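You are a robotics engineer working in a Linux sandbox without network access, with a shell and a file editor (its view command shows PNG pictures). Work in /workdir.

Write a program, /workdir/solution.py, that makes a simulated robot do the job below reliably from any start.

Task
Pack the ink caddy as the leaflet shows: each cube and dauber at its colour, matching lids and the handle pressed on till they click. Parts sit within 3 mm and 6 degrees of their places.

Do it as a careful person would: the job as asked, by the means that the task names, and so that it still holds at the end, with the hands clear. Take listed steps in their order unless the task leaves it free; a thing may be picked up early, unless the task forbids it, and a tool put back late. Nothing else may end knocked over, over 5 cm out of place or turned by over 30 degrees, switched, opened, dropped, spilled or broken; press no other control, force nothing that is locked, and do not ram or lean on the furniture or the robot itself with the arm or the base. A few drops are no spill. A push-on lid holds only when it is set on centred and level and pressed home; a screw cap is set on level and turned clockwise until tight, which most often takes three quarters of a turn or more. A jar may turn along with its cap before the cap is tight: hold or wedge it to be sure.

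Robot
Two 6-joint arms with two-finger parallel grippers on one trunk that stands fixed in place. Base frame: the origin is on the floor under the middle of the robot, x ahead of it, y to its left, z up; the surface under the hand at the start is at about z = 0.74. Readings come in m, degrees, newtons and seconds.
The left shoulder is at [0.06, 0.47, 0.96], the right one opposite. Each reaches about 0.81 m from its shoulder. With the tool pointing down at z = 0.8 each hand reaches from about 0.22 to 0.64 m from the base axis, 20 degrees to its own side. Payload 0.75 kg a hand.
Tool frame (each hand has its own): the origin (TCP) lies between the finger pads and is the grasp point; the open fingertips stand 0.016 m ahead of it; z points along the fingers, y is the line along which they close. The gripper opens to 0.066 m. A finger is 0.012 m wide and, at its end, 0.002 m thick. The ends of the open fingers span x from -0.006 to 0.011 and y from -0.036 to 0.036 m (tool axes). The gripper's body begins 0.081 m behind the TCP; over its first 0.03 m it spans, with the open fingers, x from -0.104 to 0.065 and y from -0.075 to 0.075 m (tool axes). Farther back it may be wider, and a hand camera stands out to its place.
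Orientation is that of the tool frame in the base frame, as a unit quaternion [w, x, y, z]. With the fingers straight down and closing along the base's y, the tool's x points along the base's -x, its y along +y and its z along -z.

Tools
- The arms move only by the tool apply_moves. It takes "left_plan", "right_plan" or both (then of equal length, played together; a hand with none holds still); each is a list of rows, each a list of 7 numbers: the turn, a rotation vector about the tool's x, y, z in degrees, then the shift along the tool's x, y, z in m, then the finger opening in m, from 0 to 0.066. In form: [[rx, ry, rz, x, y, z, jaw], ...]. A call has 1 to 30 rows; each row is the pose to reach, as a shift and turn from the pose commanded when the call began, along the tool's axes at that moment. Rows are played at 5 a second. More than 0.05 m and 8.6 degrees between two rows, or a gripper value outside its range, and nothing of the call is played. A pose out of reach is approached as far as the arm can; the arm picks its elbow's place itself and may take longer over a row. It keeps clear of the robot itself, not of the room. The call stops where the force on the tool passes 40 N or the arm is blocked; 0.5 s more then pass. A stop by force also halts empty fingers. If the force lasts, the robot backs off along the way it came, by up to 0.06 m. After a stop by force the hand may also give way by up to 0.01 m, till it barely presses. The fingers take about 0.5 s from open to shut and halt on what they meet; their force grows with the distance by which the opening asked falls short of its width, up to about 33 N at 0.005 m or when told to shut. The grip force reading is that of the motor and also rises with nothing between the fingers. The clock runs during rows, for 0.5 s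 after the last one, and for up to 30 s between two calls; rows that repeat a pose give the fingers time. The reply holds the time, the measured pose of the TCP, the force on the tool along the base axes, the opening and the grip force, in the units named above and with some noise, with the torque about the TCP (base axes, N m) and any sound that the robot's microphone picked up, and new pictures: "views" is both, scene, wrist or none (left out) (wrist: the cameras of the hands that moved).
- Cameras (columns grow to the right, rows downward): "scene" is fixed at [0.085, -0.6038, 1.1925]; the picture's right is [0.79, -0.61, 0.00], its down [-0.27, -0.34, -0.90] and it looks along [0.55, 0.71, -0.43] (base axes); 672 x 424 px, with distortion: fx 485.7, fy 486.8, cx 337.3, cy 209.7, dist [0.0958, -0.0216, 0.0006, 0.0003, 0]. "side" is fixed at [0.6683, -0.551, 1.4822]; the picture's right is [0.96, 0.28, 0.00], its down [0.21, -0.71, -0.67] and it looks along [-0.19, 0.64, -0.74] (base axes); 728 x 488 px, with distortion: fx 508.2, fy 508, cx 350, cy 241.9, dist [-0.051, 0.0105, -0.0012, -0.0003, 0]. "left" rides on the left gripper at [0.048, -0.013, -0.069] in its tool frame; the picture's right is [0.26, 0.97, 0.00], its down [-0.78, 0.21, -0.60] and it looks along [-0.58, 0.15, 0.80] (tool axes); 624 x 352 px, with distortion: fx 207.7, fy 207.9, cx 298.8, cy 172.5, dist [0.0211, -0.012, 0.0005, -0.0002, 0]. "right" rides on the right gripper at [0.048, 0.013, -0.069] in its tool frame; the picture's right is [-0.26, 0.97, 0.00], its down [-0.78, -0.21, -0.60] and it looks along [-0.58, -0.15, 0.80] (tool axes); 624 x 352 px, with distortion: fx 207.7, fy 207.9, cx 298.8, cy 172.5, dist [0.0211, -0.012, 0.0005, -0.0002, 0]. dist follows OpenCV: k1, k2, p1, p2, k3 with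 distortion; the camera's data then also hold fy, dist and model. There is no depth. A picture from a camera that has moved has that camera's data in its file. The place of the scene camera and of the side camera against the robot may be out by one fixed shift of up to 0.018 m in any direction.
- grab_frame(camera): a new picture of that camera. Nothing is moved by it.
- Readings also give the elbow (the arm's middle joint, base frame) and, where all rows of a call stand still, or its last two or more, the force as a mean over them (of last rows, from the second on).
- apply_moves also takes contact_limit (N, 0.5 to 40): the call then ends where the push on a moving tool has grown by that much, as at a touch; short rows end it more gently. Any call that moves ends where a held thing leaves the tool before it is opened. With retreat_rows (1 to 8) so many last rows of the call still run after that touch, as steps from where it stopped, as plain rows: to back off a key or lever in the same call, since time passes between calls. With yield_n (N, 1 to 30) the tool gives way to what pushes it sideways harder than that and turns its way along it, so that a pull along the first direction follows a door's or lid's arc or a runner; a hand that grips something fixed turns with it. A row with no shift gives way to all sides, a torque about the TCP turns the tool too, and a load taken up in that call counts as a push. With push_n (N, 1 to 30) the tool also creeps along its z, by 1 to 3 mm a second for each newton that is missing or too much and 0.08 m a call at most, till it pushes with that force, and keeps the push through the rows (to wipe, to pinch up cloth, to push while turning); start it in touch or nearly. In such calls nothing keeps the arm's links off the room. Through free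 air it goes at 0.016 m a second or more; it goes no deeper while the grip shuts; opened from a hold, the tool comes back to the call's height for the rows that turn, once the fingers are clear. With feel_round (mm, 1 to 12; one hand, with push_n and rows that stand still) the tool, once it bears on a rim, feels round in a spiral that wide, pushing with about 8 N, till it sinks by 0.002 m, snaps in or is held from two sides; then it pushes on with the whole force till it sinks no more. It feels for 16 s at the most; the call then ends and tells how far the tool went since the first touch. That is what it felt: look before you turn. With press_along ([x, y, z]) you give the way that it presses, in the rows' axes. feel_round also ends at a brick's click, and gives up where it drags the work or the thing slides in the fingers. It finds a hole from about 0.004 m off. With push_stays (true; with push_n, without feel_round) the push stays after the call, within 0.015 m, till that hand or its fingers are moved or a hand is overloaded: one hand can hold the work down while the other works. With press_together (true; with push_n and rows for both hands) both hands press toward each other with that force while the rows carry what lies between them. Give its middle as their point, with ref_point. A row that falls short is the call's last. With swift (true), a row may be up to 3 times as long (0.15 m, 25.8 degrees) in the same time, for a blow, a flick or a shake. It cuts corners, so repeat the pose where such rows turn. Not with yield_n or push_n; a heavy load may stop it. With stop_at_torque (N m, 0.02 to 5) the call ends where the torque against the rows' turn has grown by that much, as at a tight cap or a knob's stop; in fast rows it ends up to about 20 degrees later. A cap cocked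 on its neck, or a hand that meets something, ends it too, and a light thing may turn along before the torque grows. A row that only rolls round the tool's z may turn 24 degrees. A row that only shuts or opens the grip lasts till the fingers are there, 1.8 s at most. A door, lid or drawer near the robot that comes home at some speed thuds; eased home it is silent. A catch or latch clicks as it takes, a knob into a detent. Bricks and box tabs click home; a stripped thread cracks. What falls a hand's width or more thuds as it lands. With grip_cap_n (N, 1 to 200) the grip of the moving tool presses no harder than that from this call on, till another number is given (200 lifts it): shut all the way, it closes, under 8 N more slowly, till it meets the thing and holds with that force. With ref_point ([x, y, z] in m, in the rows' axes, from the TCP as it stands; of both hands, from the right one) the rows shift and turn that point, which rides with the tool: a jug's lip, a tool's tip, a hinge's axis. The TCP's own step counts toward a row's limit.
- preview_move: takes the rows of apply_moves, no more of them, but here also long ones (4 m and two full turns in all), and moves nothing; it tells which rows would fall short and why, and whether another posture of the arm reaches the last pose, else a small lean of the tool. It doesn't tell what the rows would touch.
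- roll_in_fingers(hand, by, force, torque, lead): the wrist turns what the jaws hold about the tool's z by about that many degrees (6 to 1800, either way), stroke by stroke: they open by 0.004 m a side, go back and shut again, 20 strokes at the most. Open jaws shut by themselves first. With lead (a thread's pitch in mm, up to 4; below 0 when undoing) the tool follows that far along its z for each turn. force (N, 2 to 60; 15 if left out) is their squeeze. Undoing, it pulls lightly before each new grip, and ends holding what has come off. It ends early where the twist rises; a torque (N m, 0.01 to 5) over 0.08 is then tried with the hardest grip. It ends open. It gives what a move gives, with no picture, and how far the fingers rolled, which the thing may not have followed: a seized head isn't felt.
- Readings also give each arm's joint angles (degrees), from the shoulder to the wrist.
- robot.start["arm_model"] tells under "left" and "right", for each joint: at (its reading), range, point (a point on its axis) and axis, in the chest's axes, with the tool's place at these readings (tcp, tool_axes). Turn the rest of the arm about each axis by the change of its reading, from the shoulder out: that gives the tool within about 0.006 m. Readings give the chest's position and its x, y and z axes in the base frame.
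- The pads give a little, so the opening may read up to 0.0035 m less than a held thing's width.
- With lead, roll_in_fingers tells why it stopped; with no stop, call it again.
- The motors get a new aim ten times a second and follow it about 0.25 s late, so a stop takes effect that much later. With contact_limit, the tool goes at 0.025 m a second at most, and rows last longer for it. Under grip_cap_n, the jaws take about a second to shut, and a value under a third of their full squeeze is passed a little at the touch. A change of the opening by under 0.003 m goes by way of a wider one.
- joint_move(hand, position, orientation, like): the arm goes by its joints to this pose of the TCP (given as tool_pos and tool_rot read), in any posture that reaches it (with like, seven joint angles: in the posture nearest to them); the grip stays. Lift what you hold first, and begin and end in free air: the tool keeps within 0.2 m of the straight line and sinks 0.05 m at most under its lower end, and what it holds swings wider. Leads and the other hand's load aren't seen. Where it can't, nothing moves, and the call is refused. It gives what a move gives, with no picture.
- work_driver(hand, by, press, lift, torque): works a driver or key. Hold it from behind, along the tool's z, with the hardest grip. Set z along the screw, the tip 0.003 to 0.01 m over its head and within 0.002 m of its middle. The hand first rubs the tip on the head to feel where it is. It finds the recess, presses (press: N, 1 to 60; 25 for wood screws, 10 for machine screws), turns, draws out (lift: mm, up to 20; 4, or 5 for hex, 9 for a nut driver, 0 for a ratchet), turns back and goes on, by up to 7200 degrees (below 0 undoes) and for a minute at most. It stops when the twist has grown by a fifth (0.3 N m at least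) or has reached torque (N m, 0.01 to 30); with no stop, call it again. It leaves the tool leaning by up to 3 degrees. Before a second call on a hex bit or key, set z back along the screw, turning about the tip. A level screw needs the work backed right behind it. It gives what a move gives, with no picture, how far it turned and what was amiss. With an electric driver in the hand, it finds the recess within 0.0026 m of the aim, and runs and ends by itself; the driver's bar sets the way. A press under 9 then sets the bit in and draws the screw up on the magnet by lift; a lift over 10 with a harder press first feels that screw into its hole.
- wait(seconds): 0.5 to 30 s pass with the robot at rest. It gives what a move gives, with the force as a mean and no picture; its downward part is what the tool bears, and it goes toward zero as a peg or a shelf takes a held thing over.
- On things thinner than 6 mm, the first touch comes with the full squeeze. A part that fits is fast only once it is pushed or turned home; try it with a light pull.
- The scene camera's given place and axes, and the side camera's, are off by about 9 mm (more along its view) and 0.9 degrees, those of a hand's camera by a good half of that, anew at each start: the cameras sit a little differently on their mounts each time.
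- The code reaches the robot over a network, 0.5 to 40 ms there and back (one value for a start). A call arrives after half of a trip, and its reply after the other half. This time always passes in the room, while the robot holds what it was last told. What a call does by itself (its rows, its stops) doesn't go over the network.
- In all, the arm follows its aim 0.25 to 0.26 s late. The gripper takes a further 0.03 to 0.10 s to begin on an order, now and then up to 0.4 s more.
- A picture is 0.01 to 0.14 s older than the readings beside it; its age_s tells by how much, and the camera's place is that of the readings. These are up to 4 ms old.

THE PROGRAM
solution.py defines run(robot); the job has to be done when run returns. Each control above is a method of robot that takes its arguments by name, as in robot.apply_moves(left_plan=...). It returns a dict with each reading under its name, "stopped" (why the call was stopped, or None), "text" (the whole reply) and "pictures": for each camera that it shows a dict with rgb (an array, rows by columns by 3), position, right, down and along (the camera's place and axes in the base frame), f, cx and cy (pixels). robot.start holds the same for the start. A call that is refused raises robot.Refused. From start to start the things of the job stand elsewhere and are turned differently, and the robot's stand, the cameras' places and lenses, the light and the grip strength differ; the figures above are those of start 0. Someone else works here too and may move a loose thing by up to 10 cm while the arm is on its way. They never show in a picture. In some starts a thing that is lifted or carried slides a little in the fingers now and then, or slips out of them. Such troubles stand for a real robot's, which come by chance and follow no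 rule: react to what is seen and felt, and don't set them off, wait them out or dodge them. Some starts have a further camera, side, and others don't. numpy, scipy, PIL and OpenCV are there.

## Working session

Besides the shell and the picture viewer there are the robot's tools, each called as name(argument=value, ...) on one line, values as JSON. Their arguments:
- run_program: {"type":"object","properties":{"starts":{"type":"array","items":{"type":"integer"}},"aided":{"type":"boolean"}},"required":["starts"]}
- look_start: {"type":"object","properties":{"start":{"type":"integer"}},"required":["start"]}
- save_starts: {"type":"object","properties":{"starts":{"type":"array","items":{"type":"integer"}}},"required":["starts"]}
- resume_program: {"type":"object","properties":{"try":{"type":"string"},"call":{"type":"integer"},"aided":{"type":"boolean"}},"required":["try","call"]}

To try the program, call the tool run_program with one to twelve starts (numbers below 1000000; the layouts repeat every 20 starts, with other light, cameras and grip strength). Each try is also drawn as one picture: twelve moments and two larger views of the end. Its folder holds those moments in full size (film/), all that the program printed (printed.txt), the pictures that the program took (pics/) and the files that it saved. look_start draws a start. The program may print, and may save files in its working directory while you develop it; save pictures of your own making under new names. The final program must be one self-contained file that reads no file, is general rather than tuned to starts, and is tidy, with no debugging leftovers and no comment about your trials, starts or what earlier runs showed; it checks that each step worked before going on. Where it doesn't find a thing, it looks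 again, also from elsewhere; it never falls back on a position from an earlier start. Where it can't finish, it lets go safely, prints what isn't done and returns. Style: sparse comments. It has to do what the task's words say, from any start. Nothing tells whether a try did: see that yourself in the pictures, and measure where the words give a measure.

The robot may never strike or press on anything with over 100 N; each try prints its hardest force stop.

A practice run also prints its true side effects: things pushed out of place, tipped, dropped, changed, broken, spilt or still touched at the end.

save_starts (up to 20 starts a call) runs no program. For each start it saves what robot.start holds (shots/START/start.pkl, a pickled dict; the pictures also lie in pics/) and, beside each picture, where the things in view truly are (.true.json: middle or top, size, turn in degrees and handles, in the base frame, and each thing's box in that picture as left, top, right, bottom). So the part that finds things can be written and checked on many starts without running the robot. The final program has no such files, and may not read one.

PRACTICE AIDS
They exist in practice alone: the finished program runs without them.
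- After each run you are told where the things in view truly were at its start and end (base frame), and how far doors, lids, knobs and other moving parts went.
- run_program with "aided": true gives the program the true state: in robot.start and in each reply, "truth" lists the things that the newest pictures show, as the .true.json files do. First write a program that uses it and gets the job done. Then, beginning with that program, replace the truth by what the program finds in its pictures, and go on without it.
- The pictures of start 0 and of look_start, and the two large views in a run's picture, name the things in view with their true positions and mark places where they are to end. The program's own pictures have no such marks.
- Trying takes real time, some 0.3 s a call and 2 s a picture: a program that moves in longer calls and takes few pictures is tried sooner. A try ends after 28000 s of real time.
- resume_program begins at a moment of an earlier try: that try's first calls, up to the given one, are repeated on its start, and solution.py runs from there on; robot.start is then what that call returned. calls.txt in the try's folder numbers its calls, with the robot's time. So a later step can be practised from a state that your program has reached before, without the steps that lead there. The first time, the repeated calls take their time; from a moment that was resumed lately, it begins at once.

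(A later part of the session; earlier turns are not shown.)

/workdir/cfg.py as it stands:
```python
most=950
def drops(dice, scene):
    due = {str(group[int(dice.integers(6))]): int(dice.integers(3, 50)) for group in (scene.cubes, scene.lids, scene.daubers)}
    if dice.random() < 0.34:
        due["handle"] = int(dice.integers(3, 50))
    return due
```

```bash
cd /workdir; cat src/h_scene.py src/f_parts.py
```

```text
# ---------------------------------------------------------------- what is where

JITTER = np.r_[np.zeros((1, 6)), np.random.default_rng(0).normal(size=(120, 6))]
HALO = unit(np.array([way for way in itertools.product((-1, -0.4, 0.4, 1), repeat=3) if max(map(abs, way)) == 1]))
HALO /= abs(HALO).max(1, keepdims=True)
WORKTOP, STAND = Box(shift(0.5, 0, TABLE - 0.05), (0.6, 0.9, 0.05)), Box(shift(0, 0, 0.8), (0.178, 0.7, 0.043))
WAYS = rz(rad(range(0, 360, 45)))[:, :2, 0]
FOUND, SURE = 0.3, 0.45


def top_of(boxes, points, grow=0.0):
    """Height of the highest of these upright boxes at each point, or of the table."""
    height = np.full(points.shape[:-1], TABLE)
    for box in boxes:
        inside = abs((points - box.pose[:3, 3]) @ box.pose[:3, :2]) < box.half[:2] + grow
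        height = np.maximum(height, (inside[..., 0] & inside[..., 1]) * (box.pose[2, 3] + box.half[2]))
    return height


def better(*finds):
    return max(finds, key=lambda find: find[1])


class Scene:
    """Where everything was last seen."""

    def __init__(self):
        self.mats, self.handle = both_mats(), Handle()
        self.cubes, self.lids, self.daubers = ([kind(colour) for colour in HUES] for kind in (Cube, Lid, Dauber))
        self.steps = [self.cubes, self.lids, self.daubers, [self.handle]]
        self.parts = sum(self.steps, [])
        self.caddy = self.leaflet = None

    def floors(self):
        return [mat.felt.placed(mat.pose) for mat in self.mats.values() if mat.pose is not None]

    def holders(self):
        holders = [box.placed(mat.pose) for mat in self.mats.values() if mat.pose is not None for box in mat.holders]
        return holders + [box.placed(self.caddy) for box in CADDY_BOXES if self.caddy is not None]

    def things(self, but=None, lost_too=False):
        parts = [part for part in self.parts if but not in part.guises and part.pose is not None and (lost_too or not part.lost)]
        return [box for part in parts for box in part.solids(part.pose)]

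    def cargo(self):
        return [box for part in self.parts if part.packed for box in part.solids(part.place)]

    def obstacles(self, but=None):
        leaflet = [] if self.leaflet is None else [LEAFLET.placed(self.leaflet)]
        return [STAND, *leaflet, *self.holders(), *self.things(but, lost_too=True)]

    def assign(self, slots):
        self.handle.place, self.handle.marking = shift(z=DECK), CADDY_BOXES[0]
        for cube, lid, dauber in zip(self.cubes, self.lids, self.daubers):
            slot = slots[cube.colour]
            cube.place, lid.place = shift(*pocket(slot)), shift(*pocket(slot, POCKET_FLOOR + 14.4 * MM))
            dauber.place = shift(*hole(slot, DECK))
            for part in (*cube.guises, lid, dauber):
                part.marking = block(17, 38, 20, 39, 56 * slot[0], 41 * slot[1])

    def put_caddy(self, pose):
        self.caddy = flat(*pose[:2, 3], yaw_of(pose))
        for part in self.parts:
            if part.packed:
                part.pose = self.caddy @ part.place

    def note_packed(self, part):
        part.pose, part.lost, part.packed = self.caddy @ part.place, False, True

    def follow_caddy(self, view, screens=()):
        """The caddy's pose as this view has it."""
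        screens = [*self.screens(None, self.caddy), *screens]
        best = Fit(None)
        for step in [(0, 0), *(5 * MM * WAYS), *(11 * MM * WAYS)]:
            fit = fit_pose([view], caddy_edges, self.caddy @ shift(*step), spread(1.5, 4), (8, 6, 4, 3, 2, 2), screens)
            best = max(best, fit, key=lambda fit: fit.share * (fit.count > 20))
            if best.share > 0.62:
                break
        if best.share < 0.52:
            raise CaddyLost("the caddy is not where it was")
        self.put_caddy(best.pose)
        return best.pose

    def likeness(self, part, poses, views):
        """How well the colours in the views agree with the part at each pose, from 0 to 1, and how much of it is in view."""
        halo = apply(part.painted.pose, HALO * (part.painted.half + 3.5 * MM))
        groups = [(spots[:, :3], spots[:, 3:], shade or part.shade) for shade, spots in part.skin.items()]
        score, shown = 1, []
        for spots, normals, shade in groups + [(halo, None, part.shade)]:
            points = apply(poses, spots)
            bare = 1 if normals is None else points[..., 2] > top_of(self.holders(), points, -2 * MM) - MM
            agreed = weights = seen = np.zeros(len(poses))
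            for view in views:
                pixels = view.project(points)
                free = view.usable(pixels)
                if not free.any():
                    continue
                eye = (view.pose[:3, 3] - poses[:, None, :3, 3]) @ poses[:, :3, :3]
                value = view.has(shade, pixels)
                if normals is None:
                    excused = part.marking.placed(self.caddy).hides(2 * points - view.pose[:3, 3], view.pose[:3, 3])
                    value, facing = np.maximum(1 - value, 0.85 * excused), ~part.tinged.hides(2 * spots - eye, eye, 2.5 * MM)
                else:
                    facing = np.maximum((unit(eye - spots) * normals) @ np.ones(3) - 0.15, 0)
                weight, nearness = facing * bare * free, (0.15 / norm(eye[:, 0], axis=1)) ** 2
                seen = np.maximum(seen, weight.sum(1) / (facing.sum(1) + 1e-6))
                agreed, weights = agreed + nearness * (weight * value).sum(1), weights + nearness * weight.sum(1)
            score = score * ((agreed + 0.1) / (weights + 0.2)) ** (2 if normals is None else 1 if shade == part.shade else 0.5)
            shown.append(seen)
        return score, shown[0]

    def resting(self, part, turns, view, pixel):
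        """Poses with these turns in which the part rests on something and its paint shows at the pixel."""
        centre, levels = part.painted.pose[:3, 3], TABLE + np.array([[0], [MAT], [DECK], [SPINE]])
        hull = apply(frame(turns), part.hull - centre)
        lowest = hull[np.arange(len(turns)), hull[..., 2].argmin(1)]
        middles = view.on_plane(pixel, levels - lowest[:, 2])
        caddy = [box.placed(self.caddy) for box in CADDY_BOXES]
        floor, top = top_of(self.floors(), middles + lowest, -8 * MM), top_of(self.floors() + caddy, middles + lowest, 11 * MM)
        return frame(turns, middles - turns @ centre)[(floor < levels + 2 * MM) & (top > levels - 2 * MM)]

    def unrest(self, part, poses):
        """How far the part would be from resting at each pose: sunk into something, or unsupported on one side."""
        points = apply(poses, part.crust)
        aside = (points - apply(poses, [part.height / 2 * Z]))[..., :2] @ WAYS.T > -4 * MM
        upright = poses[:, 2, 2, None] > 0.99
        clear = np.min([box.distance(points) for box in [WORKTOP, *self.floors()]], 0)
        for box in self.holders():
            clear = np.minimum(clear, np.where(upright, abs(box.distance(points)), box.distance(points)))
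        for box in self.things(part):
            if box.distance(poses[:, :3, 3]).min() < 0.05:
                clear = np.minimum(clear, box.distance(points))
        least = clear.min(1)
        return np.where(aside, clear[..., None], 1).min(1).max(1) - least + np.maximum(abs(least) - 2.5 * MM, 0)

    def possible(self, part, poses):
        """No part is inside another or behind the leaflet, only an upright one can be inside a holder, and most lie the right way up."""
        core, page = apply(poses, np.outer([0.15, 0.5, 0.85], part.height * Z)), LEAFLET.placed(self.leaflet)
        free = (poses[:, 2, 2] > 0.9) | (np.min([box.distance(core) for box in self.holders()], (0, 2)) > MM)
        free &= ~page.hides(core[:, 1] - 6 * MM * X, core[:, 1] - 0.3 * self.leaflet[:3, 0])
        for box in self.things(part):
            free &= box.distance(core[:, 1]) > -MM
        if part is self.handle:
            return free
        usual = np.where(poses[:, 2, 2] > (-0.5 if part.round else 0.5), 1, 0.5)
        return free * usual * (0.5 + 0.5 / (1 + (self.unrest(part, poses) / (3 * MM)) ** 4))

    def merit(self, part, poses, views):
        likeness, shown = self.likeness(part, poses, views)
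        looks, merit = likeness * np.minimum(shown / 0.8, 1), np.zeros(len(poses))
        best = np.argsort(-looks)[:20]
        merit[best] = looks[best] * self.possible(part, poses[best])
        return merit

    def screens(self, part, pose):
        """The boxes that may hide some of a thing."""
        boxes = self.things(part) + self.holders() if part else self.things(lost_too=True)
        return [box for box in boxes if box.distance(pose[:3, 3]) < (0.08 if part else 0.15)]

    def lodged(self, part, pose):
        """The handle's place along its bar shows badly from above; while it is in its stand, that gives it."""
        along, *across = apply(inv(pose), self.seats(self.handle)[0][:3, 3])
        return pose @ shift(along) if part is self.handle and abs(along) < 0.025 and norm(across) < 0.012 else pose

    def refit(self, part, guess, views):
        """Fits a guessed pose to the colours and then to the edges; a level part stays level. Gives the pose and how good it is."""
        pose, level, centre = guess, not 0.04 < abs(guess[2, 2]) < 0.999, part.painted.pose[:3, 3]
        for scale in (1, 0.4):
            steps = JITTER * scale * spread([0, 0, 6], [3.5, 3.5, 0]) * part.looseness
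            turns = rz(steps[:, 2]) @ pose[:3, :3]
            poses = frame(turns, apply(pose, centre) + steps[:, 3:] - turns @ centre)
            pose = poses[(self.likeness(part, poses, views)[0] - 0.01 * norm(JITTER, axis=1)).argmax()]
        sigma = spread([0.5, 0.5, 8], [3, 3, 1.5]) if level else spread(15, [3, 3, 2.5])
        starts = self.lodged(part, guess), self.lodged(part, pose)
        fits = [part.fit(views, start, shift(*apply(start, centre)), sigma, self.screens(part, start)) for start in starts]
        merits = self.merit(part, np.array([fit.pose for fit in fits]), views)
        return better(*[(part.like(fit.pose, guess), min(2 * merit, np.sqrt(merit), 1.5 * (1 - fit.hidden) ** 2) * fit.share * (1 if level else 0.9))
                        for fit, merit in zip(fits, merits)])

    def seats(self, part):
        """Poses in which a holder would keep the part, or in which it may be stuck."""
        stand = [self.mats["right"].pose @ frame(rz(np.pi / 2), SOCKETS[0].pose[0, 3] * X + MAT * Z)] * (part is self.handle)
        rack = [self.mats["left"].pose @ shift(*spot[:2], MAT) for spot in RACK_HOLES] * part.round
        stuck = [*part.askew, *frame(tilted([15], range(0, 360, 45), [0]), part.depth / 2 * Z)] * part.handled
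        return [*stand, *rack, *(self.caddy @ part.place @ pose for pose in (np.eye(4), *stuck) if part in self.parts)]

    def shown(self, part, pose, view):
        return self.likeness(part, pose[None], [view])[1][0] > 0.5

    def find(self, part, views, around=(0, 0, 0), within=np.inf):
        """Searches the views for the part, or only so near to a spot. Gives the best pose and how good it is."""
        patches, twins = [], [box for twin in self.parts if twin is not part and twin.colour == part.colour and not twin.lost
                              for box in twin.solids(twin.pose)]
        for view, shade in itertools.product(views, {part.colour or part.shade, part.shade}):
            for pixel, area in view.patches(shade, part.tile):
                spot, eye = view.on_plane(pixel, TABLE + 0.02), view.pose[:3, 3]
                size = np.sqrt(area) * norm(spot - eye) / view.focal[0] / part.width
                printed = LEAFLET.placed(self.leaflet).hides(view.on_plane(pixel, TABLE + 0.06), eye)
                taken = any(box.hides(view.on_plane(pixel, TABLE), eye) for box in twins)
                near = norm(spot - eye) < 0.45 and abs(spot[1]) < 0.65 and norm((spot - around)[:2]) < within
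                if near and 0.3 < size < 3 and not (printed or taken):
                    patches.append((view, pixel))
        best, groups = (None, 0), [[] for _ in part.attitudes + part.mishaps * part.handled]
        groups[0] += [seat for seat in self.seats(part) if norm((seat[:3, 3] - around)[:2]) < within]
        for guesses, turns in zip(groups, part.attitudes + part.mishaps):
            for view, pixel in patches:
                poses = self.resting(part, turns, view, pixel)
                if len(poses):
                    guesses += list(poses[np.argsort(-self.merit(part, poses, [view]))[:3]])
            scores = self.merit(part, np.array(guesses), views) if guesses else []
            for score, guess in sorted(zip(scores, guesses), key=lambda pair: -pair[0])[:3]:
                if score > max(0.4 * best[1], 0.03):
                    close = sorted(views, key=lambda view: norm((view.pose - guess)[:3, 3]) - self.shown(part, guess, view))
                    best = better(best, self.refit(part, guess, close[:3]))
        return best

    def trace(self, part, guess, views, within):
        """The part's pose, at or within a distance of a guess, and how good it is."""
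        best = None, -1
        for guise in part.guises if part.handled else [part]:
            if best[1] < SURE:
                best = better(best, self.refit(guise, guess, views))
                other, rival = self.find(guise, views, guess[:3, 3], within) if best[1] < 0.8 else best
                if rival > 1.1 * best[1]:
                    best = part.like(other, guess), rival
        return best

    def update(self, view, focus):
        """Follows a part and the loose parts around it."""
        spot = focus.middle
        pose, score = self.trace(focus, focus.pose, [view], 0.14)
        focus.pose, focus.lost = (pose, False) if score > FOUND else (focus.pose, True)
        for part in self.parts:
            distance = 0.1 if part.lost else norm(part.middle - spot)
            if not (part is focus or part.packed) and distance < 0.18:
                near = distance < 0.09 and self.shown(part, part.pose, view)
                pose, score = self.trace(part, part.pose, [view], 0.05) if near else self.find(part, [view], spot, 0.08)
                if score > SURE:
                    part.pose, part.lost = pose, False

    def seated(self, part, view, caddy):
        """Whether the view, which has the caddy at this pose, shows the part in its place; None where that is hidden or glares."""
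        goal, eye, spots = caddy @ part.place, view.pose[:3, 3], part.skin[None]
        screens, points = self.screens(part, goal), apply(goal, spots[:, :3])
        facing = np.maximum((unit(eye - points) * (spots[:, 3:] @ goal[:3, :3].T)).sum(1) - 0.15, 0)
        hidden = np.any([box.hides(points, eye, np.clip(box.distance(points).min() / 4 - MM, -MM, 4 * MM)) for box in screens], 0)
        agreed, glare = view.has(part.shade, view.project(points)), sample(view.rgb, view.project(points)).max(1) > 242
        weights = facing * view.shows(points) * ~hidden * np.maximum(agreed, ~glare)
        if weights.sum() <= 0.5 * facing.sum():
< truncated lines 250-297 >
...     if counts[k] and (s * (eye - centre)[i] > half[i]) != (t * (eye - centre)[j] > half[j]):
            middle, end = centre + s * half[i] * axes[i] + t * half[j] * axes[j], half[k] * axes[k]
            aside = unit(np.cross(end, eye - middle))
            aside *= np.sign(aside @ (middle - centre))
            rows.append(line_edge(middle + corner * aside - end, middle + corner * aside + end, -aside, contrast, counts[k]))
    return np.vstack(rows)


def rod_edges(eye, radius, heights, contrast):
    toward, swing = np.arctan2(eye[1], eye[0]), np.arccos(min(radius / np.hypot(*eye[:2]), 1))
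    outs = [np.array([np.cos(a), np.sin(a), 0]) for a in (toward - swing, toward + swing)]
    return np.vstack([edge_rows(out * radius + np.outer(heights, Z), Z, -out, contrast) for out in outs])


def arc_edges(eye, radius, height, inward, contrast, angles=(-50, -25, 0, 25, 50)):
    a = np.arctan2(eye[1], eye[0]) + rad(angles)
    out = np.c_[np.cos(a), np.sin(a), 0 * a]
    return edge_rows(out * radius + height * Z, np.cross(Z, out), inward, contrast)


def dome_edges(eye, radius, bottom, top, contrast):
    size = np.array([radius, radius, top - bottom])
    sight = (eye - bottom * Z) / size
    way, distance = unit(sight), norm(sight)
    across, a = unit(np.cross(way, Z)), rad(np.arange(0, 181, 18))[:, None]
    ball = way / distance + np.sqrt(max(1 - distance ** -2, 0)) * (np.cos(a) * across + np.sin(a) * np.cross(across, way))
    points, normals = ball * size + bottom * Z, unit(ball / size)
    return edge_rows(points, unit(np.cross(normals, eye - points)), -normals, contrast)


def face_spots(half, height, ticks):
    """Points and normals on the four sides of a square prism, given in millimetres."""
    return np.array([[*(out * half + np.cross(Z, out) * tick + height * Z) * MM, *out] for out in FACES for tick in ticks])


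def plate_spots(height, up, ticks):
    return np.array([[x * MM, y * MM, height * MM, 0, 0, up] for x in ticks for y in ticks])


def ring_spots(radius, height, rise=0):
    out = -circle_edge(np.zeros(3), 1, DARK, 8)[:, 6:9]
    return np.c_[(out * radius + height * Z) * MM, out * np.cos(rad(rise)) + Z * np.sin(rad(rise))]


def tilted(tilts, headings, spins):
    return np.array([rz(rad(h)) @ ry(rad(t)) @ rz(rad(s)) for t in tilts for h in headings for s in spins])


SPINS, COMPASS, PITCHES = range(0, 90, 15), range(0, 360, 15), np.arange(-180, 180, 7.5)


class Grasp:
    """The fingertips at x, z (millimetres) of a piece of a part, with the tool pitched from that piece's axis."""

    def __init__(self, pitch, x, z, width, piece=np.eye(4), overhung=False):
        self.pitch, self.width, self.piece, self.overhung = pitch, width, piece, overhung
        self.tool = piece @ pointing((x * np.sign(pitch) * MM, 0, z * MM), 0, pitch) @ shift(*-TIP)

    def way_out(self, tool):
        return -tool[:3, 2] if self.overhung else upward(tool)

    def centred(self, hold):
        """The pads centre the piece and turn it square to them."""
        held = hold @ self.piece
        z = unit(held[:3, 2] * [1, 0, 1])
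        return frame(np.c_[np.cross(Y, z), Y, z], held[:3, 3] * [1, 0, 1]) @ inv(self.piece)


class Part:
    """A thing to pack. Its frame has z up from the middle of its foot.

    pinch: where the fingertips go, by the tool's pitch; pitches: those with which it can be set in
    depth: how far it sinks into its place; marking: where else the caddy bears its colour
    entered: how high it may stand before it is pushed home; leeway: how much the fingers open to leave it there
    askew: poses in which it may get stuck in its place, looking much as it should
    slack: how far off its middle it may have been taken
    presses: the forces to try until it clicks
    skin: spots on its surface, by their colour
    attitudes: how it may lie, in groups; mishaps: how else, once it has been handled
    """

    sides, round, clicks, presses, pitches, slack, looseness, tile = 4, False, False, [], (-10, 38), [0], 1, 1000
    entered, leeway, askew = 9 * MM, 9 * MM, []

    def __init__(self, colour=None):
        self.colour, self.shade, self.tint = colour, colour, TINT.get(colour)
        self.pose = self.place = self.marking = None
        self.lost, self.packed, self.handled, self.moves, self.doubts = True, False, False, 0, 0
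        self.guises = [self]
        self.spins = frame(rz(np.arange(self.sides) * 2 * np.pi / self.sides))
        self.crust = np.vstack([box.crust(6 * MM) for box in self.boxes])
        x, z = (np.interp(abs(PITCHES), list(self.pinch), values) for values in zip(*self.pinch.values()))
        self.grasps = [Grasp(*spot, self.width) for spot in zip(PITCHES, x, z)]

    def __str__(self):
        return " ".join(filter(None, (self.colour, type(self).__name__.lower())))

    @property
    def middle(self):
        return apply(self.pose, self.height / 2 * Z)

    def bright_edges(self, eye):
        """The edges that no shadow can imitate."""
        return self.edges(eye)

    def fit(self, views, pose, pivot, sigma, screens=()):
        """Fits the part's pose, which may shift and turn about the pivot's axes by some sigma."""
        inside = inv(pivot) @ pose

        def placed(model):
            return lambda eye: edges_at(inside, model(apply(inv(inside), eye)))
        rough = fit_pose(views, placed(self.bright_edges), pivot, 2 * sigma, (6, 4, 3, 2), screens)
        fine = fit_pose(views, placed(self.edges), rough.pose, sigma, (2, 2), screens, pivot)
        return Fit(fine.pose @ inside, np.sqrt(rough.share * fine.share), fine.count, hidden=fine.hidden)

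    def fit_held(self, views, tool, hold):
        """How the part sits between the fingertips, in which it may have slid and turned."""
        best, lead = Fit(hold), -np.inf
        down, pivot = -unit(tool[2, :3] * [1, 0, 1]), shift(*TIP)
        for along, sunk, angle in itertools.product(self.slack, (0, 3.5, -3.5, 7, -7, 10.5, -10.5), (0, 12, -12, 26, -26)):
            start = frame(ry(rad(angle)), TIP + sunk * MM * down) @ inv(pivot) @ hold @ shift(along * MM)
            odds = abs(along) / 80 + abs(sunk) / 120 + abs(angle) / 200
            if 1 - odds - abs(along) / 80 > lead:
                fit = self.fit(views, tool @ start, tool @ pivot, spread([1.5, 6, 1.5], [2.5, 0.7, 2.5]))
                if fit.share - odds > lead:
                    best, lead = Fit(inv(tool) @ fit.pose, fit.share), fit.share - odds
        return best

    def aside(self, caddy, tool):
        """How far beside its place it hovers, to show against the caddy's white."""
        return 12 * MM * tool[:3, 0]

    def solids(self, pose):
        return [box.placed(pose) for box in self.boxes]

    def like(self, pose, other):
        """Of the poses that look the same as this one, the nearest to the other."""
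        R = pose[:3, :3].T @ other[:3, :3]
        spin = np.arctan2(R[1, 0] - R[0, 1], R[0, 0] + R[1, 1])
        return pose @ frame(rz(spin if self.round else spin - wrap(spin, 2 * np.pi / self.sides)))

    def rests(self, spot):
        """Poses in which the part can be put down at a spot: upright, on its side, or still upside down."""
        level = [0, 180] if self.sides == 4 and self.pose is not None and tilt_of(self.pose) > 135 else [0]
        turns = np.r_[tilted(level, [0], range(0, 360 // self.sides, 30)), tilted([90], range(0, 360, 30), [90])]
        middles = spot - np.outer(apply(frame(turns), self.hull - self.height / 2 * Z)[..., 2].min(1), Z)
        return frame(turns, middles - turns[..., 2] * self.height / 2)


class Cube(Part):
    width, height, depth = 33 * MM, 20 * MM, 6 * MM
    pinch = {0: (0, 7.8), 45: (0, 11), 135: (0, 11), 180: (0, 5)}
    boxes = [block(16.5, 16.5, 0, 13.2), block(14, 14, 13.2, 19.7)]
    hull = np.vstack([box.corners for box in boxes])
    painted = tinged = boxes[1]
    skin = {None: np.r_[plate_spots(19.7, 1, (-9, 0, 9)), face_spots(14, 15.5, (-7, 7))],
            "black": np.r_[face_spots(16.5, 9.5, (-11, 0, 11)), plate_spots(0, -1, (-10, 0, 10))]}
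    attitudes = [tilted([0], [0], SPINS), tilted([20], range(0, 360, 30), SPINS), tilted([90], COMPASS, [0])]
    mishaps = [tilted([45], range(0, 360, 30), SPINS), tilted([180], [0], SPINS)]
    askew = [frame(R) @ frame(ry(-np.arctan(6 / (33.6 - slid))), (slid - 16.5) * MM * X) @ frame(R.T, 16.5 * MM * X)
             for R in rz(rad(range(0, 360, 90))) for slid in (2, 5.5, 9)]

    def __init__(self, colour):
        super().__init__(colour)
        self.guises.append(BlackCube())

    def bright_edges(self, eye):
        pad = stack_edges(eye, [(14.05, 13.2), (14.05, 16.4), (12.1, 19.7)], self.tint)
        return pad[~block(16, 16, 0, 12.5).hides(pad[:, :3], eye)]

    def edges(self, eye):
        body = stack_edges(eye, [(16.4, 0), (16.5, 13.2)], DARK)
        return np.vstack([body[~block(14, 14, 13.2, 17).hides(body[:, :3], eye, 1.5 * MM)], self.bright_edges(eye)])

    def way_in(self, corner):
        """One corner dips into the pocket and slides to its walls; then the cube is levelled."""
        def tipped(along, up, tilt):
            pivot = corner * self.width / 2
            return frame(turn(np.cross(Z, corner) * rad(tilt)), pivot + (corner * along + Z * up) * MM) @ shift(*-pivot)
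        return [(tipped(-2, 10, 5), 0 * Z), (tipped(-2, 3, 5), -5 * Z), (tipped(1.5, 3, 5), 0.5 * corner - 5 * Z),
                (tipped(1, 0, 0), 0.5 * corner - 6 * Z), (shift(), -8 * Z)]


class BlackCube(Part):
    """How a cube looks whose pad is turned away."""

    width, height, depth, pinch, boxes, hull = Cube.width, Cube.height, Cube.depth, Cube.pinch, Cube.boxes, Cube.hull
    painted, tinged, skin = boxes[0], block(16.5, 16.5, 0, 19.7), {None: Cube.skin["black"]}
    attitudes, mishaps = [tilted([180], [0], SPINS), tilted([90], COMPASS, [0])], []

    def __init__(self):
        super().__init__()
        self.shade = "black"

    def edges(self, eye):
        return stack_edges(eye, [(16.4, 0), (16.5, 13.2)], DARK)


class Lid(Part):
    width, height, depth, clicks, presses = 33.3 * MM, 10.6 * MM, 5.3 * MM, True, [15]
    pinch = {0: (0, 2.4), 45: (0, 5.8), 135: (0, 5.8), 180: (0, 8.2)}
    boxes = [block(16.4, 16.4, 0, 10.6)]
    hull = boxes[0].corners
    painted = tinged = boxes[0]
    skin = {None: np.r_[plate_spots(10.6, 1, (-12.5, 12.5)), ring_spots(13.5, 10.6, 90), face_spots(16.4, 5, (-10, 0, 10)),
                        plate_spots(0, -1, (-11, 11)), ring_spots(6, 0, -90)],
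            "label": ring_spots(7.5, 10.6, 90)}
    attitudes = [tilted([0], [0], SPINS), tilted([18], range(0, 360, 30), SPINS), tilted([180], [0], SPINS)]
    mishaps = [tilted([45], range(0, 360, 30), SPINS), tilted([90], COMPASS, [0]), tilted([155], range(0, 360, 30), SPINS)]

    def __init__(self, colour):
        super().__init__(colour)
        self.shade = "pale " + colour

    def edges(self, eye):
        outline = stack_edges(eye, [(16.4, 0), (16.4, 10.6)], self.tint, 2.3 * MM)
        if eye[2] < self.height + 0.15 * norm(eye):
            return outline
        return np.vstack([outline, circle_edge(self.height * Z, 10 * MM, unit(-self.tint - 0.7 * DARK))])

    def way_in(self, corner):
        return [(shift(z=8 * MM), 0 * Z), (shift(z=-MM), -3 * Z), (shift(z=-MM), -10 * Z)]


class Dauber(Part):
    width, height, depth, sides, round, entered = 16 * MM, 48 * MM, 12 * MM, 24, True, 10 * MM
    pinch = {0: (0, 30), 30: (0.5, 30), 45: (1.5, 30), 90: (5, 26), 135: (1.5, 20), 180: (0, 18)}
    boxes = [block(7.3, 7.3, 0, 47)]
    hull = np.r_[ring_spots(7.8, 0), ring_spots(7.8, 42), ring_spots(3, 48)][:, :3]
    painted, tinged = block(7, 7, 29, 47), boxes[0]
    skin = {None: np.r_[plate_spots(48, 1, [0]), ring_spots(4.5, 46, 55), ring_spots(7.6, 41, 10), ring_spots(7.8, 32.5)],
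            "wood": np.vstack([ring_spots(7.8, height) for height in (3, 10, 17, 24)])}
    attitudes = [tilted([0], [0], [0]), tilted([90], COMPASS, [0]), tilted([66], COMPASS, [0])]
    mishaps = [tilted([45], range(0, 360, 30), [0]), tilted([115], COMPASS, [0])]
    askew = frame(tilted([10], range(0, 360, 45), [0]), 6 * MM * Z) @ shift(z=-6 * MM)

    def edges(self, eye):
        endwise = abs(unit(eye - self.height / 2 * Z)[2])
        paint, wood = unit(self.tint - 0.6 * WOOD), unit(WOOD + 0.5 * endwise * DARK)
        body = np.linspace(3, 26, 1 + int(8 * np.sqrt(1 - endwise ** 2))) * MM
        return np.vstack([rod_edges(eye, 7.7 * MM, body, wood), rod_edges(eye, 7.8 * MM, [32 * MM], self.tint),
                          dome_edges(eye, 7.7 * MM, 41 * MM, 48 * MM, self.tint), arc_edges(eye, 7.8 * MM, 29 * MM, Z, paint),
                          arc_edges(eye, 7.5 * MM * np.sign(eye[2]), 0.5 * MM, Z, wood)])

    def aside(self, caddy, tool):
        return (-24 if self.place[0, 3] > 0 else 24) * MM * caddy[:3, 0]

    def way_in(self, corner):
        return [(shift(z=16 * MM), 0 * Z), (shift(z=7 * MM), 0 * Z), (shift(), -3 * Z)]


class Handle(Part):
    width, height, depth, sides, clicks, presses, pitches = 16 * MM, 91 * MM, 12 * MM, 2, True, [14, 18, 22], (-16, 23)
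    pinch = {0: (0, 77), 30: (0, 79)}
    boxes = [block(92, 7.9, 72.7, 90.5), block(4.7, 7.2, 0, 72.7, 87), block(4.7, 7.2, 0, 72.7, -87)]
    hull = np.vstack([box.corners for box in boxes])
    painted = tinged = boxes[0]
    slack, looseness, tile, leeway = [0, 6, -6, 12, -12, 18, -18], np.array([0.3, 0.3, 0.3, 1.2, 1.2, 1]), 15, 24 * MM
    skin = {None: np.array([[x * MM, y * 7.5 * MM, (90.5 if y == 0 else 81) * MM, 0, y, y == 0] for x in range(-84, 85, 14) for y in (-1, 0, 1)]
                           + [[x * MM, y * 6.8 * MM, z * MM, 0, y, 0] for x in (-87, 87) for y in (-1, 1) for z in (25, 40, 55)])}
    attitudes = [tilted([0], [0], range(0, 180, 4)), tilted([90], range(0, 360, 4), [90])]
    mishaps = [tilted([tilt], range(0, 360, 4), [90]) for tilt in (105, 75, 50)]

    def __init__(self):
        super().__init__()
        self.shade = "walnut"
        # where it lies flat or stands far away, it is taken by a leg
        leg = flat(87 * MM, 0, np.pi / 2, 0)
        self.grasps = [grasp for grasp in self.grasps if abs(grasp.pitch) <= 30]
        self.grasps += [Grasp(way * pitch, (pitch - 20) / 20, 36, 10.4 * MM, leg, True) for way in (1, -1) for pitch in (45, 52, 60, 75, 90, 105)]

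    def edges(self, eye):
        rows = []
        for box, counts, corner in zip(self.boxes, [(24, 8, 4), (0, 0, 14), (0, 0, 14)], (3 * MM, 0, 0)):
            edges = box_edges(eye, box, WALNUT, counts, corner)
            for other in self.boxes:
                if other is not box:
                    edges = edges[~other.hides(edges[:, :3], eye, 1.5 * MM)]
            rows.append(edges)
        return np.vstack(rows)

    def aside(self, caddy, tool):
        return np.zeros(3)

    def way_in(self, corner):
        return [(shift(z=16 * MM), 0 * Z), (shift(z=7 * MM), 0 * Z), (shift(z=4 * MM), -8 * Z), (shift(), -10 * Z)]
```

```bash
cd /workdir; cat rec.py; cat s2.py; cat st1.py; cat st2.py
```

```text
# ---------------------------------------------------------------- development only
import pickle, time, os, traceback, sys
np.set_printoptions(precision=1, suppress=True, linewidth=200)
LOG, EVENTS, CFG = open("log.txt", "w"), open("events.pkl", "wb"), {}
if os.path.exists("/workdir/cfg.py"):
    exec(open("/workdir/cfg.py").read(), CFG)


class Recorder:
    def __init__(self, robot):
        self.robot, self.start, self.Refused, self.calls, self.t, self.truth = robot, robot.start, robot.Refused, 0, 0, {}
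        self.told = []
        self.note(robot.start)

    def note(self, reply):
        self.t = reply.get("t", self.t)
        self.truth = {t["name"].replace("ink ", ""): t for t in reply.get("truth") or []} or self.truth
        if reply.get("heard") or reply.get("stopped"):
            log("   HEARD", reply.get("heard"), "STOP", reply.get("stopped"))

    def __getattr__(self, name):
        if name.startswith("__"):

        def call(**options):
            self.calls += 1
            if self.calls > CFG.get("most", 850):
                raise RuntimeError("dev cut-off")
            dropped = name == "apply_moves" and "drops" in CFG and inject(options)
            try:
                reply = getattr(self.robot, name)(**options)
                if dropped:
                    reply["stopped"] = "injected drop"
            except self.Refused as refusal:
                log("REFUSED", name, str(refusal)[:200])
                raise
            before, rows = self.t, len(options.get("left_plan") or options.get("right_plan") or [])
            self.note(reply)
            extra = [line for line in reply["text"].splitlines() if line.split(":")[0] not in self.start and not line.startswith(("heard", "truth", "picture")) and "mean force" not in line and "joints allow" not in line]
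            if name != "grab_frame" and extra and extra not in self.told:
                self.told.append(extra)
                log("   TEXT", name, rows, f"{self.t - before:.1f}", str(extra)[:400])
            return reply
        return call


def inject(options):
    global DICE, DUE
    hand = "left" if "left_plan" in options else "right"
    arm, rows = JOB.arms[hand], options[hand + "_plan"]
    if "DICE" not in globals():
        DICE = np.random.default_rng(int(abs(np.sum(REC.start["left_tool_pos"]) + np.sum(REC.start["left_contact_force"])) * 1e5) + CFG.get("seed", 0))
        DUE = CFG["drops"](DICE, JOB.scene)
        log("DROPS", DUE)
    if not arm.load or arm.jaw or str(arm.load) not in DUE:
        return False
    DUE[str(arm.load)] -= len(rows)
    if DUE[str(arm.load)] >= 0:
        return False
    k = len(rows) + DUE.pop(str(arm.load))
    rows = [list(row) for row in (rows + [rows[-1]] * 2)[max(0, k - 22) * 0:k + 2]]
    for row in rows[k:]:
        row[6] = arm.opening + 0.012
    rows = rows[:k + 2]
    REC.robot.apply_moves(**{hand + "_plan": rows[:30]}, views="none")
    options[hand + "_plan"] = [[0, 0, 0, 0, 0, 0, arm.opening + 0.012]] + [[0, 0, 0, 0, 0, 0.0, 0]] * 4
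    log("INJECT", arm.load, "row", k, [f.name for f in traceback.extract_stack()[-9:-2] if f.name != "outer"])
    return True


def log(*a):
    print(f"{REC.calls:4d} {REC.t:6.1f} {time.process_time():5.0f}", *a, file=LOG, flush=True)


def show(T):
    return "None" if T is None else f"{T[:3, 3] * 1e3}{deg(turn_of(T[:3, :3]))}"


def snapshot():
    s = JOB.scene
    return dict(cal={k: v for k, v in JOB.calibration.__dict__.items()}, caddy=s.caddy, leaflet=s.leaflet, mats={h: m.pose for h, m in s.mats.items()},
                parts=[{k: getattr(p, k) for k in ("pose", "place", "lost", "packed", "moves", "handled")} for p in s.parts],
                arms={h: {k: (str(v) if k == "load" and v else v) for k, v in a.__dict__.items() if k not in ("robot", "calibration", "reply", "grasp")} for h, a in JOB.arms.items()},
                known=JOB.caddy_known, arm=JOB.arm and JOB.arm.hand)


def event(kind, **data):
    state = snapshot()
    if kind != "advance":
        state["cal"] = {k: v for k, v in state["cal"].items() if k != "sightings"}
    pickle.dump(dict(kind=kind, call=REC.calls, state=state, truth=REC.truth, **data), EVENTS)
    EVENTS.flush()


def spy(cls, name, before=None, after=None):
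    inner = getattr(cls, name)

    def outer(*a, **k):
        kept = before(*a, **k) if before else None
        result = inner(*a, **k)
        if after:
            after(kept, result, *a, **k)
        return result
    setattr(cls, name, outer)


def off_truth(part, pose):
    t = REC.truth.get(str(part))
    if t is None or pose is None:
        return ""
    return f"err {(apply(pose, part.height / 2 * Z) - t['centre']) * 1e3} tilt {tilt_of(pose):.0f}/{t['tilt']}"


def after_look(_, view, arm):
    view.call = REC.calls
    event("look", hand=arm.hand, q=view.q, opening=view.opening, by=sys._getframe(2).f_code.co_name)


def after_fit(_, fit, views, model, pose, *a, **k):
    by = sys._getframe(2).f_code.co_name
    if by in ("sight_caddy",) or by == "follow_caddy" and (fit.share < 0.75 or fit.count < 35 or apart(pose, fit.pose)[0] > 0.003):
        log("    fit", by, f"{fit.share:.2f} {fit.count:.0f}", show(inv(pose) @ fit.pose))


def after_part_fit(_, fit, part, views, pose, *a):
    if sys._getframe(2).f_code.co_name == "seated" and (sys._getframe(4).f_code.co_name not in ("inspect", "<dictcomp>") or fit.share < .4 or apart(pose, fit.pose)[0] > .002):
        log("    seatfit", part, f"{fit.share:.2f}", show(inv(pose) @ fit.pose))


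def after_held(_, fit, part, view, tool, hold):
    log("    held", f"{fit.share:.2f}", show(inv(shift(*TIP)) @ fit.pose @ inv(hold) @ shift(*TIP)))


def after_refit(_, result, scene, part, guess, views, within):
    if sys._getframe(2).f_code.co_name == "pick":
        log("    close", f"{result[1]:.2f}", show(inv(guess) @ result[0]), off_truth(part, result[0]))


def after_update(old, _, scene, view, focus):
    log("    update", "LOST" if focus.lost else "", show(inv(old[str(focus)]) @ focus.pose), off_truth(focus, focus.pose),
        [f"{p} moved {norm(apply(old[str(p)], p.height / 2 * Z) - p.middle) * 1e3:.0f}" for p in scene.parts
         if p.pose is not None and old[str(p)] is not None and norm(apply(old[str(p)], p.height / 2 * Z) - p.middle) > 0.006])


def after_work(_, __, arm, stages, *a):
    if sys._getframe(2).f_code.co_name == "insert":
        goal = sys._getframe(2).f_locals["goal"]
        log("    work", show(inv(goal) @ arm.pose @ arm.hold), arm.reply[arm.hand + "_contact_force"])
    else:
        log("    work miss", (arm.pose - stages[-1][0])[:3, 3] * 1e3, arm.reply[arm.hand + "_contact_force"])


def before_transfer(job, part, move):
    lean = lambda T: deg(np.arctan2(-T[2, 0], -T[2, 2]))
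    g = move.grasp.tool
    log("  move", part, move.hand, "pitch", move.grasp.pitch, f"open {move.opening * 1e3:.0f} from", part.middle * 1e3, f"tilt {tilt_of(part.pose):.0f} lean {lean(move.source @ g):.0f}",
        "PACK" if move.packs else f"to {move.target[:3, 3] * 1e3} tilt {tilt_of(move.target):.0f}", f"lean {lean(move.target @ g):.0f}")


def before_advance(job, part):
    log("advance", part, part.moves, "caddy", job.scene.caddy[:2, 3] * 1e3)
    event("advance", part=str(part))


def after_survey(_, __, job):
    for p in job.scene.parts:
        log("  ", p, "LOST" if p.lost else f"{p.middle * 1e3} {tilt_of(p.pose):.0f}")


def after_solve(_, __, cal):
    res = np.array([twist_of(inv(cal.tool(h, q) @ cal.mounts[h] @ seen) @ cal.pose_of(m)) * [57, 57, 57, 1e3, 1e3, 1e3] for w, h, q, seen, m in cal.sightings]).reshape(-1, 6)
    log("  solve", len(res), *(("rms", np.sqrt((res ** 2).mean(0)), "max", abs(res).max(0)) if len(res) else ()))


spy(Arm, "look", after=after_look)
spy(Arm, "work", after=after_work)
spy(Arm, "settle", after=lambda _, __, arm, T: log("    settled", (arm.pose - T)[:3, 3] * 1e3))
spy(Arm, "grip", after=lambda _, __, arm, opening: opening or log("    gripped", arm.opening))
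spy(Scene, "trace", after=after_refit)
spy(Scene, "update", lambda scene, view, focus: {str(p): p.pose for p in scene.parts}, after_update)
spy(Job, "transfer", before_transfer)
spy(Job, "advance", before_advance)
spy(Job, "survey", after=after_survey)
spy(Job, "search", after=lambda _, __, job, part: log("  found", part, part.middle * 1e3, off_truth(part, part.pose)))
spy(Scene, "note_packed", after=lambda _, __, scene, part: log("    packed", part, off_truth(part, part.pose)))
spy(Scene, "seated", after=lambda _, r, scene, part, view, caddy: r or log("    not seated", part, r))
spy(Part, "fit", after=after_part_fit)
spy(Part, "fit_held", after=after_held)
spy(Job, "press", lambda job, part: log("  press", part))
spy(Job, "inspect", lambda job: log("inspect"), lambda _, __, job: log("  doubts", [str(p) for p in job.scene.parts if p.lost]))
plain_print = print


def print(*a, **k):
    plain_print(*a, **k)
    if "file" not in k:
        log("  SETBACK", *a)


spy(Job, "locate_caddy", after=lambda _, __, job, guess: log("  caddy", show(job.scene.caddy), REC.truth.get("weighted caddy")))
spy(Calibration, "solve", after=after_solve)
spy(Calibration, "add_fingers", lambda cal, hand, fit: log("  fingers", hand, round(fit.share, 2)))
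plain_fit, plain_run, plain_init = fit_pose, run, Job.__init__


def fit_pose(*a, **k):
    fit = plain_fit(*a, **k)
    after_fit(None, fit, *a, **k)
    return fit


def job_init(job, robot):
    global JOB
    plain_init(job, robot)
    JOB = job
    if CFG.get("resume"):
        folder, call = CFG["resume"]
        with open(f"/workdir/runs/{folder}/events.pkl", "rb") as f:
            while True:
                e = pickle.load(f)
                if e["kind"] == "advance" and e["call"] == call:
                    break
        s, scene = e["state"], job.scene
        job.calibration.__dict__.update(s["cal"])
        job.inspect, first = (lambda: None), job.advance
        job.advance = lambda part: (job.__dict__.pop("inspect", None), first(part))[1]
        scene.caddy, scene.leaflet, job.caddy_known, job.arm = s["caddy"], s["leaflet"], s["known"], job.arms[s["arm"]]
        job.marks = itertools.count(100)
        for h in SIDE:
            scene.mats[h].pose = s["mats"][h]
            job.arms[h].jaw, job.arms[h].clicks = s["arms"][h]["jaw"], s["arms"][h]["clicks"]
        for p, d in zip(scene.parts, s["parts"]):
            p.__dict__.update(d)
            p.moves = 0
            p.guises[-1].marking = p.marking = CADDY_BOXES[0] if p is scene.handle else block(17, 38, 20, 39, p.place[0, 3] * 1e3, 41 * np.sign(p.place[1, 3]))
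        job.survey = lambda: None
        REC.calls = call + 2
    if "setup" in CFG:
        CFG["setup"](job, globals())


Job.__init__ = job_init


def run(robot):
    global REC
    REC = Recorder.__new__(Recorder)
    REC.__init__(robot)
    try:
        plain_run(REC)
    except Exception:
        log(traceback.format_exc())
        print(traceback.format_exc()[-900:])
    log("end")
import pickle,numpy as np
np.set_printoptions(precision=2,suppress=True,linewidth=200)
R=pickle.load(open('v/s1a.pkl','rb'))+pickle.load(open('v/s1b.pkl','rb'))
for kind in ('cube','lid','dauber'):
  for by in ('transfer','behold'):
    G=[r for r in R if r['kind']==kind and r['tilt']<3 and r['by']==by and r['verdict']]; B=[r for r in R if r['kind']==kind and r['tilt']>=6 and r['by']==by]
    if G: print(kind,by,'good',len(G),'goal',np.percentile([r['goal'] for r in G],[0,5,25,50]),'goal-ask',np.percentile([r['goal']-r['ask'] for r in G],[0,2,5,10,25,50]), 'false',sum(r['kind']==kind and r['tilt']<3 and r['by']==by and not r['verdict'] for r in R))
    for r in B[:30]: print('    bad',r['folder'],r['call'],r['part'],r['tilt'],r['verdict'],f"loose {r['loose']:.2f} goal {r['goal']:.2f} ask {r['ask']:.2f} k {r['k']} dist {r['dist']:.2f}")
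import glob,re,numpy as np,sys
np.set_printoptions(precision=1,suppress=True,linewidth=200)
num=lambda s:[float(x) for x in re.findall(r'-?\d+\.?\d*',s)]
rows={k:[] for k in ('cube','lid','dauber','handle')}
for f in sorted(sum([glob.glob(f'runs/{r}_*/log.txt') for r in sys.argv[1:]],[])):
    cur=None
    for l in open(f):
        w=l.split()
        if len(w)<4: continue
        if w[3]=='move': cur=dict(kind=w[5] if w[4]!='handle' else 'handle',f=f.split('/')[1],name=w[4],works=[],settled=[],hand='left' if ' left ' in l else 'right',call=w[0],seat=[])
        if cur is None: continue
        if w[3]=='settled': cur['settled'].append(num(l[l.index('['):])[:3])
        if w[3]=='work' and w[4]!='miss': cur['works'].append(num(l[l.index('['):])[:3])
        if w[3]=='seatfit': cur['seat'].append(l[l.index('seatfit')+8:].strip())
        if w[3]=='packed':
            cur['tilt']=int(l.split('/')[-1]) if 'tilt' in l else -1
            if cur['works']: rows[cur['kind']].append(cur)
            cur=None
for k,R in rows.items():
    S=np.array([r['settled'][0] for r in R]); W=np.array([r['works'][-1] for r in R])
    print(k,len(R),'settle xy pct',np.percentile(np.hypot(*S[:,:2].T),[50,90,97,99,100]),'z',np.percentile(S[:,2],[0,3,50,97,100]),'final xy',np.percentile(np.hypot(*W[:,:2].T),[50,90,97,99,100]),'z',np.percentile(W[:,2],[0,3,50,90,97,99,100]),'retries',sum(len(r['settled'])>1 for r in R))
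    for r in R:
        if r['tilt']>1 or np.hypot(*r['settled'][0][:2])>2.2 or len(r['settled'])>1 or k=='cube' and r['works'][-1][2]>1.5 or k=='handle' and len(r['works'])>3: print('   ',r['f'],r['call'],r['name'],r['hand'],'tilt',r['tilt'],r['settled'],r['works'][:8],r['seat'][:1])
import glob,re,numpy as np,sys
num=lambda s:[float(x) for x in re.findall(r'-?\d+\.?\d*',s)]
for f in sorted(sum([glob.glob(f'runs/{r}_*/log.txt') for r in sys.argv[1:]],[])):
    on=False; out=''
    for l in open(f):
        w=l.split()
        if len(w)<4: continue
        if w[3]=='move':
            on=w[4]=='handle' and 'PACK' in l
            if on: out+=f"\n{f.split('/')[1][:3]}_{f.split('/')[1][9:]} {w[5][0]} p{w[7]}"
        if not on: continue
        if w[3]=='settled': out+=' |'
        if w[3]=='work' and w[4]!='miss': n=num(l[l.index('['):]); out+=' (%.1f %.1f %.1f)'%tuple(n[:3])
        if w[3]=='HEARD': out+=' '+w[4]
        if w[3] in('SETBACK','INJECT'): out+=' '+w[3][:3]
    print(out,end='')
```

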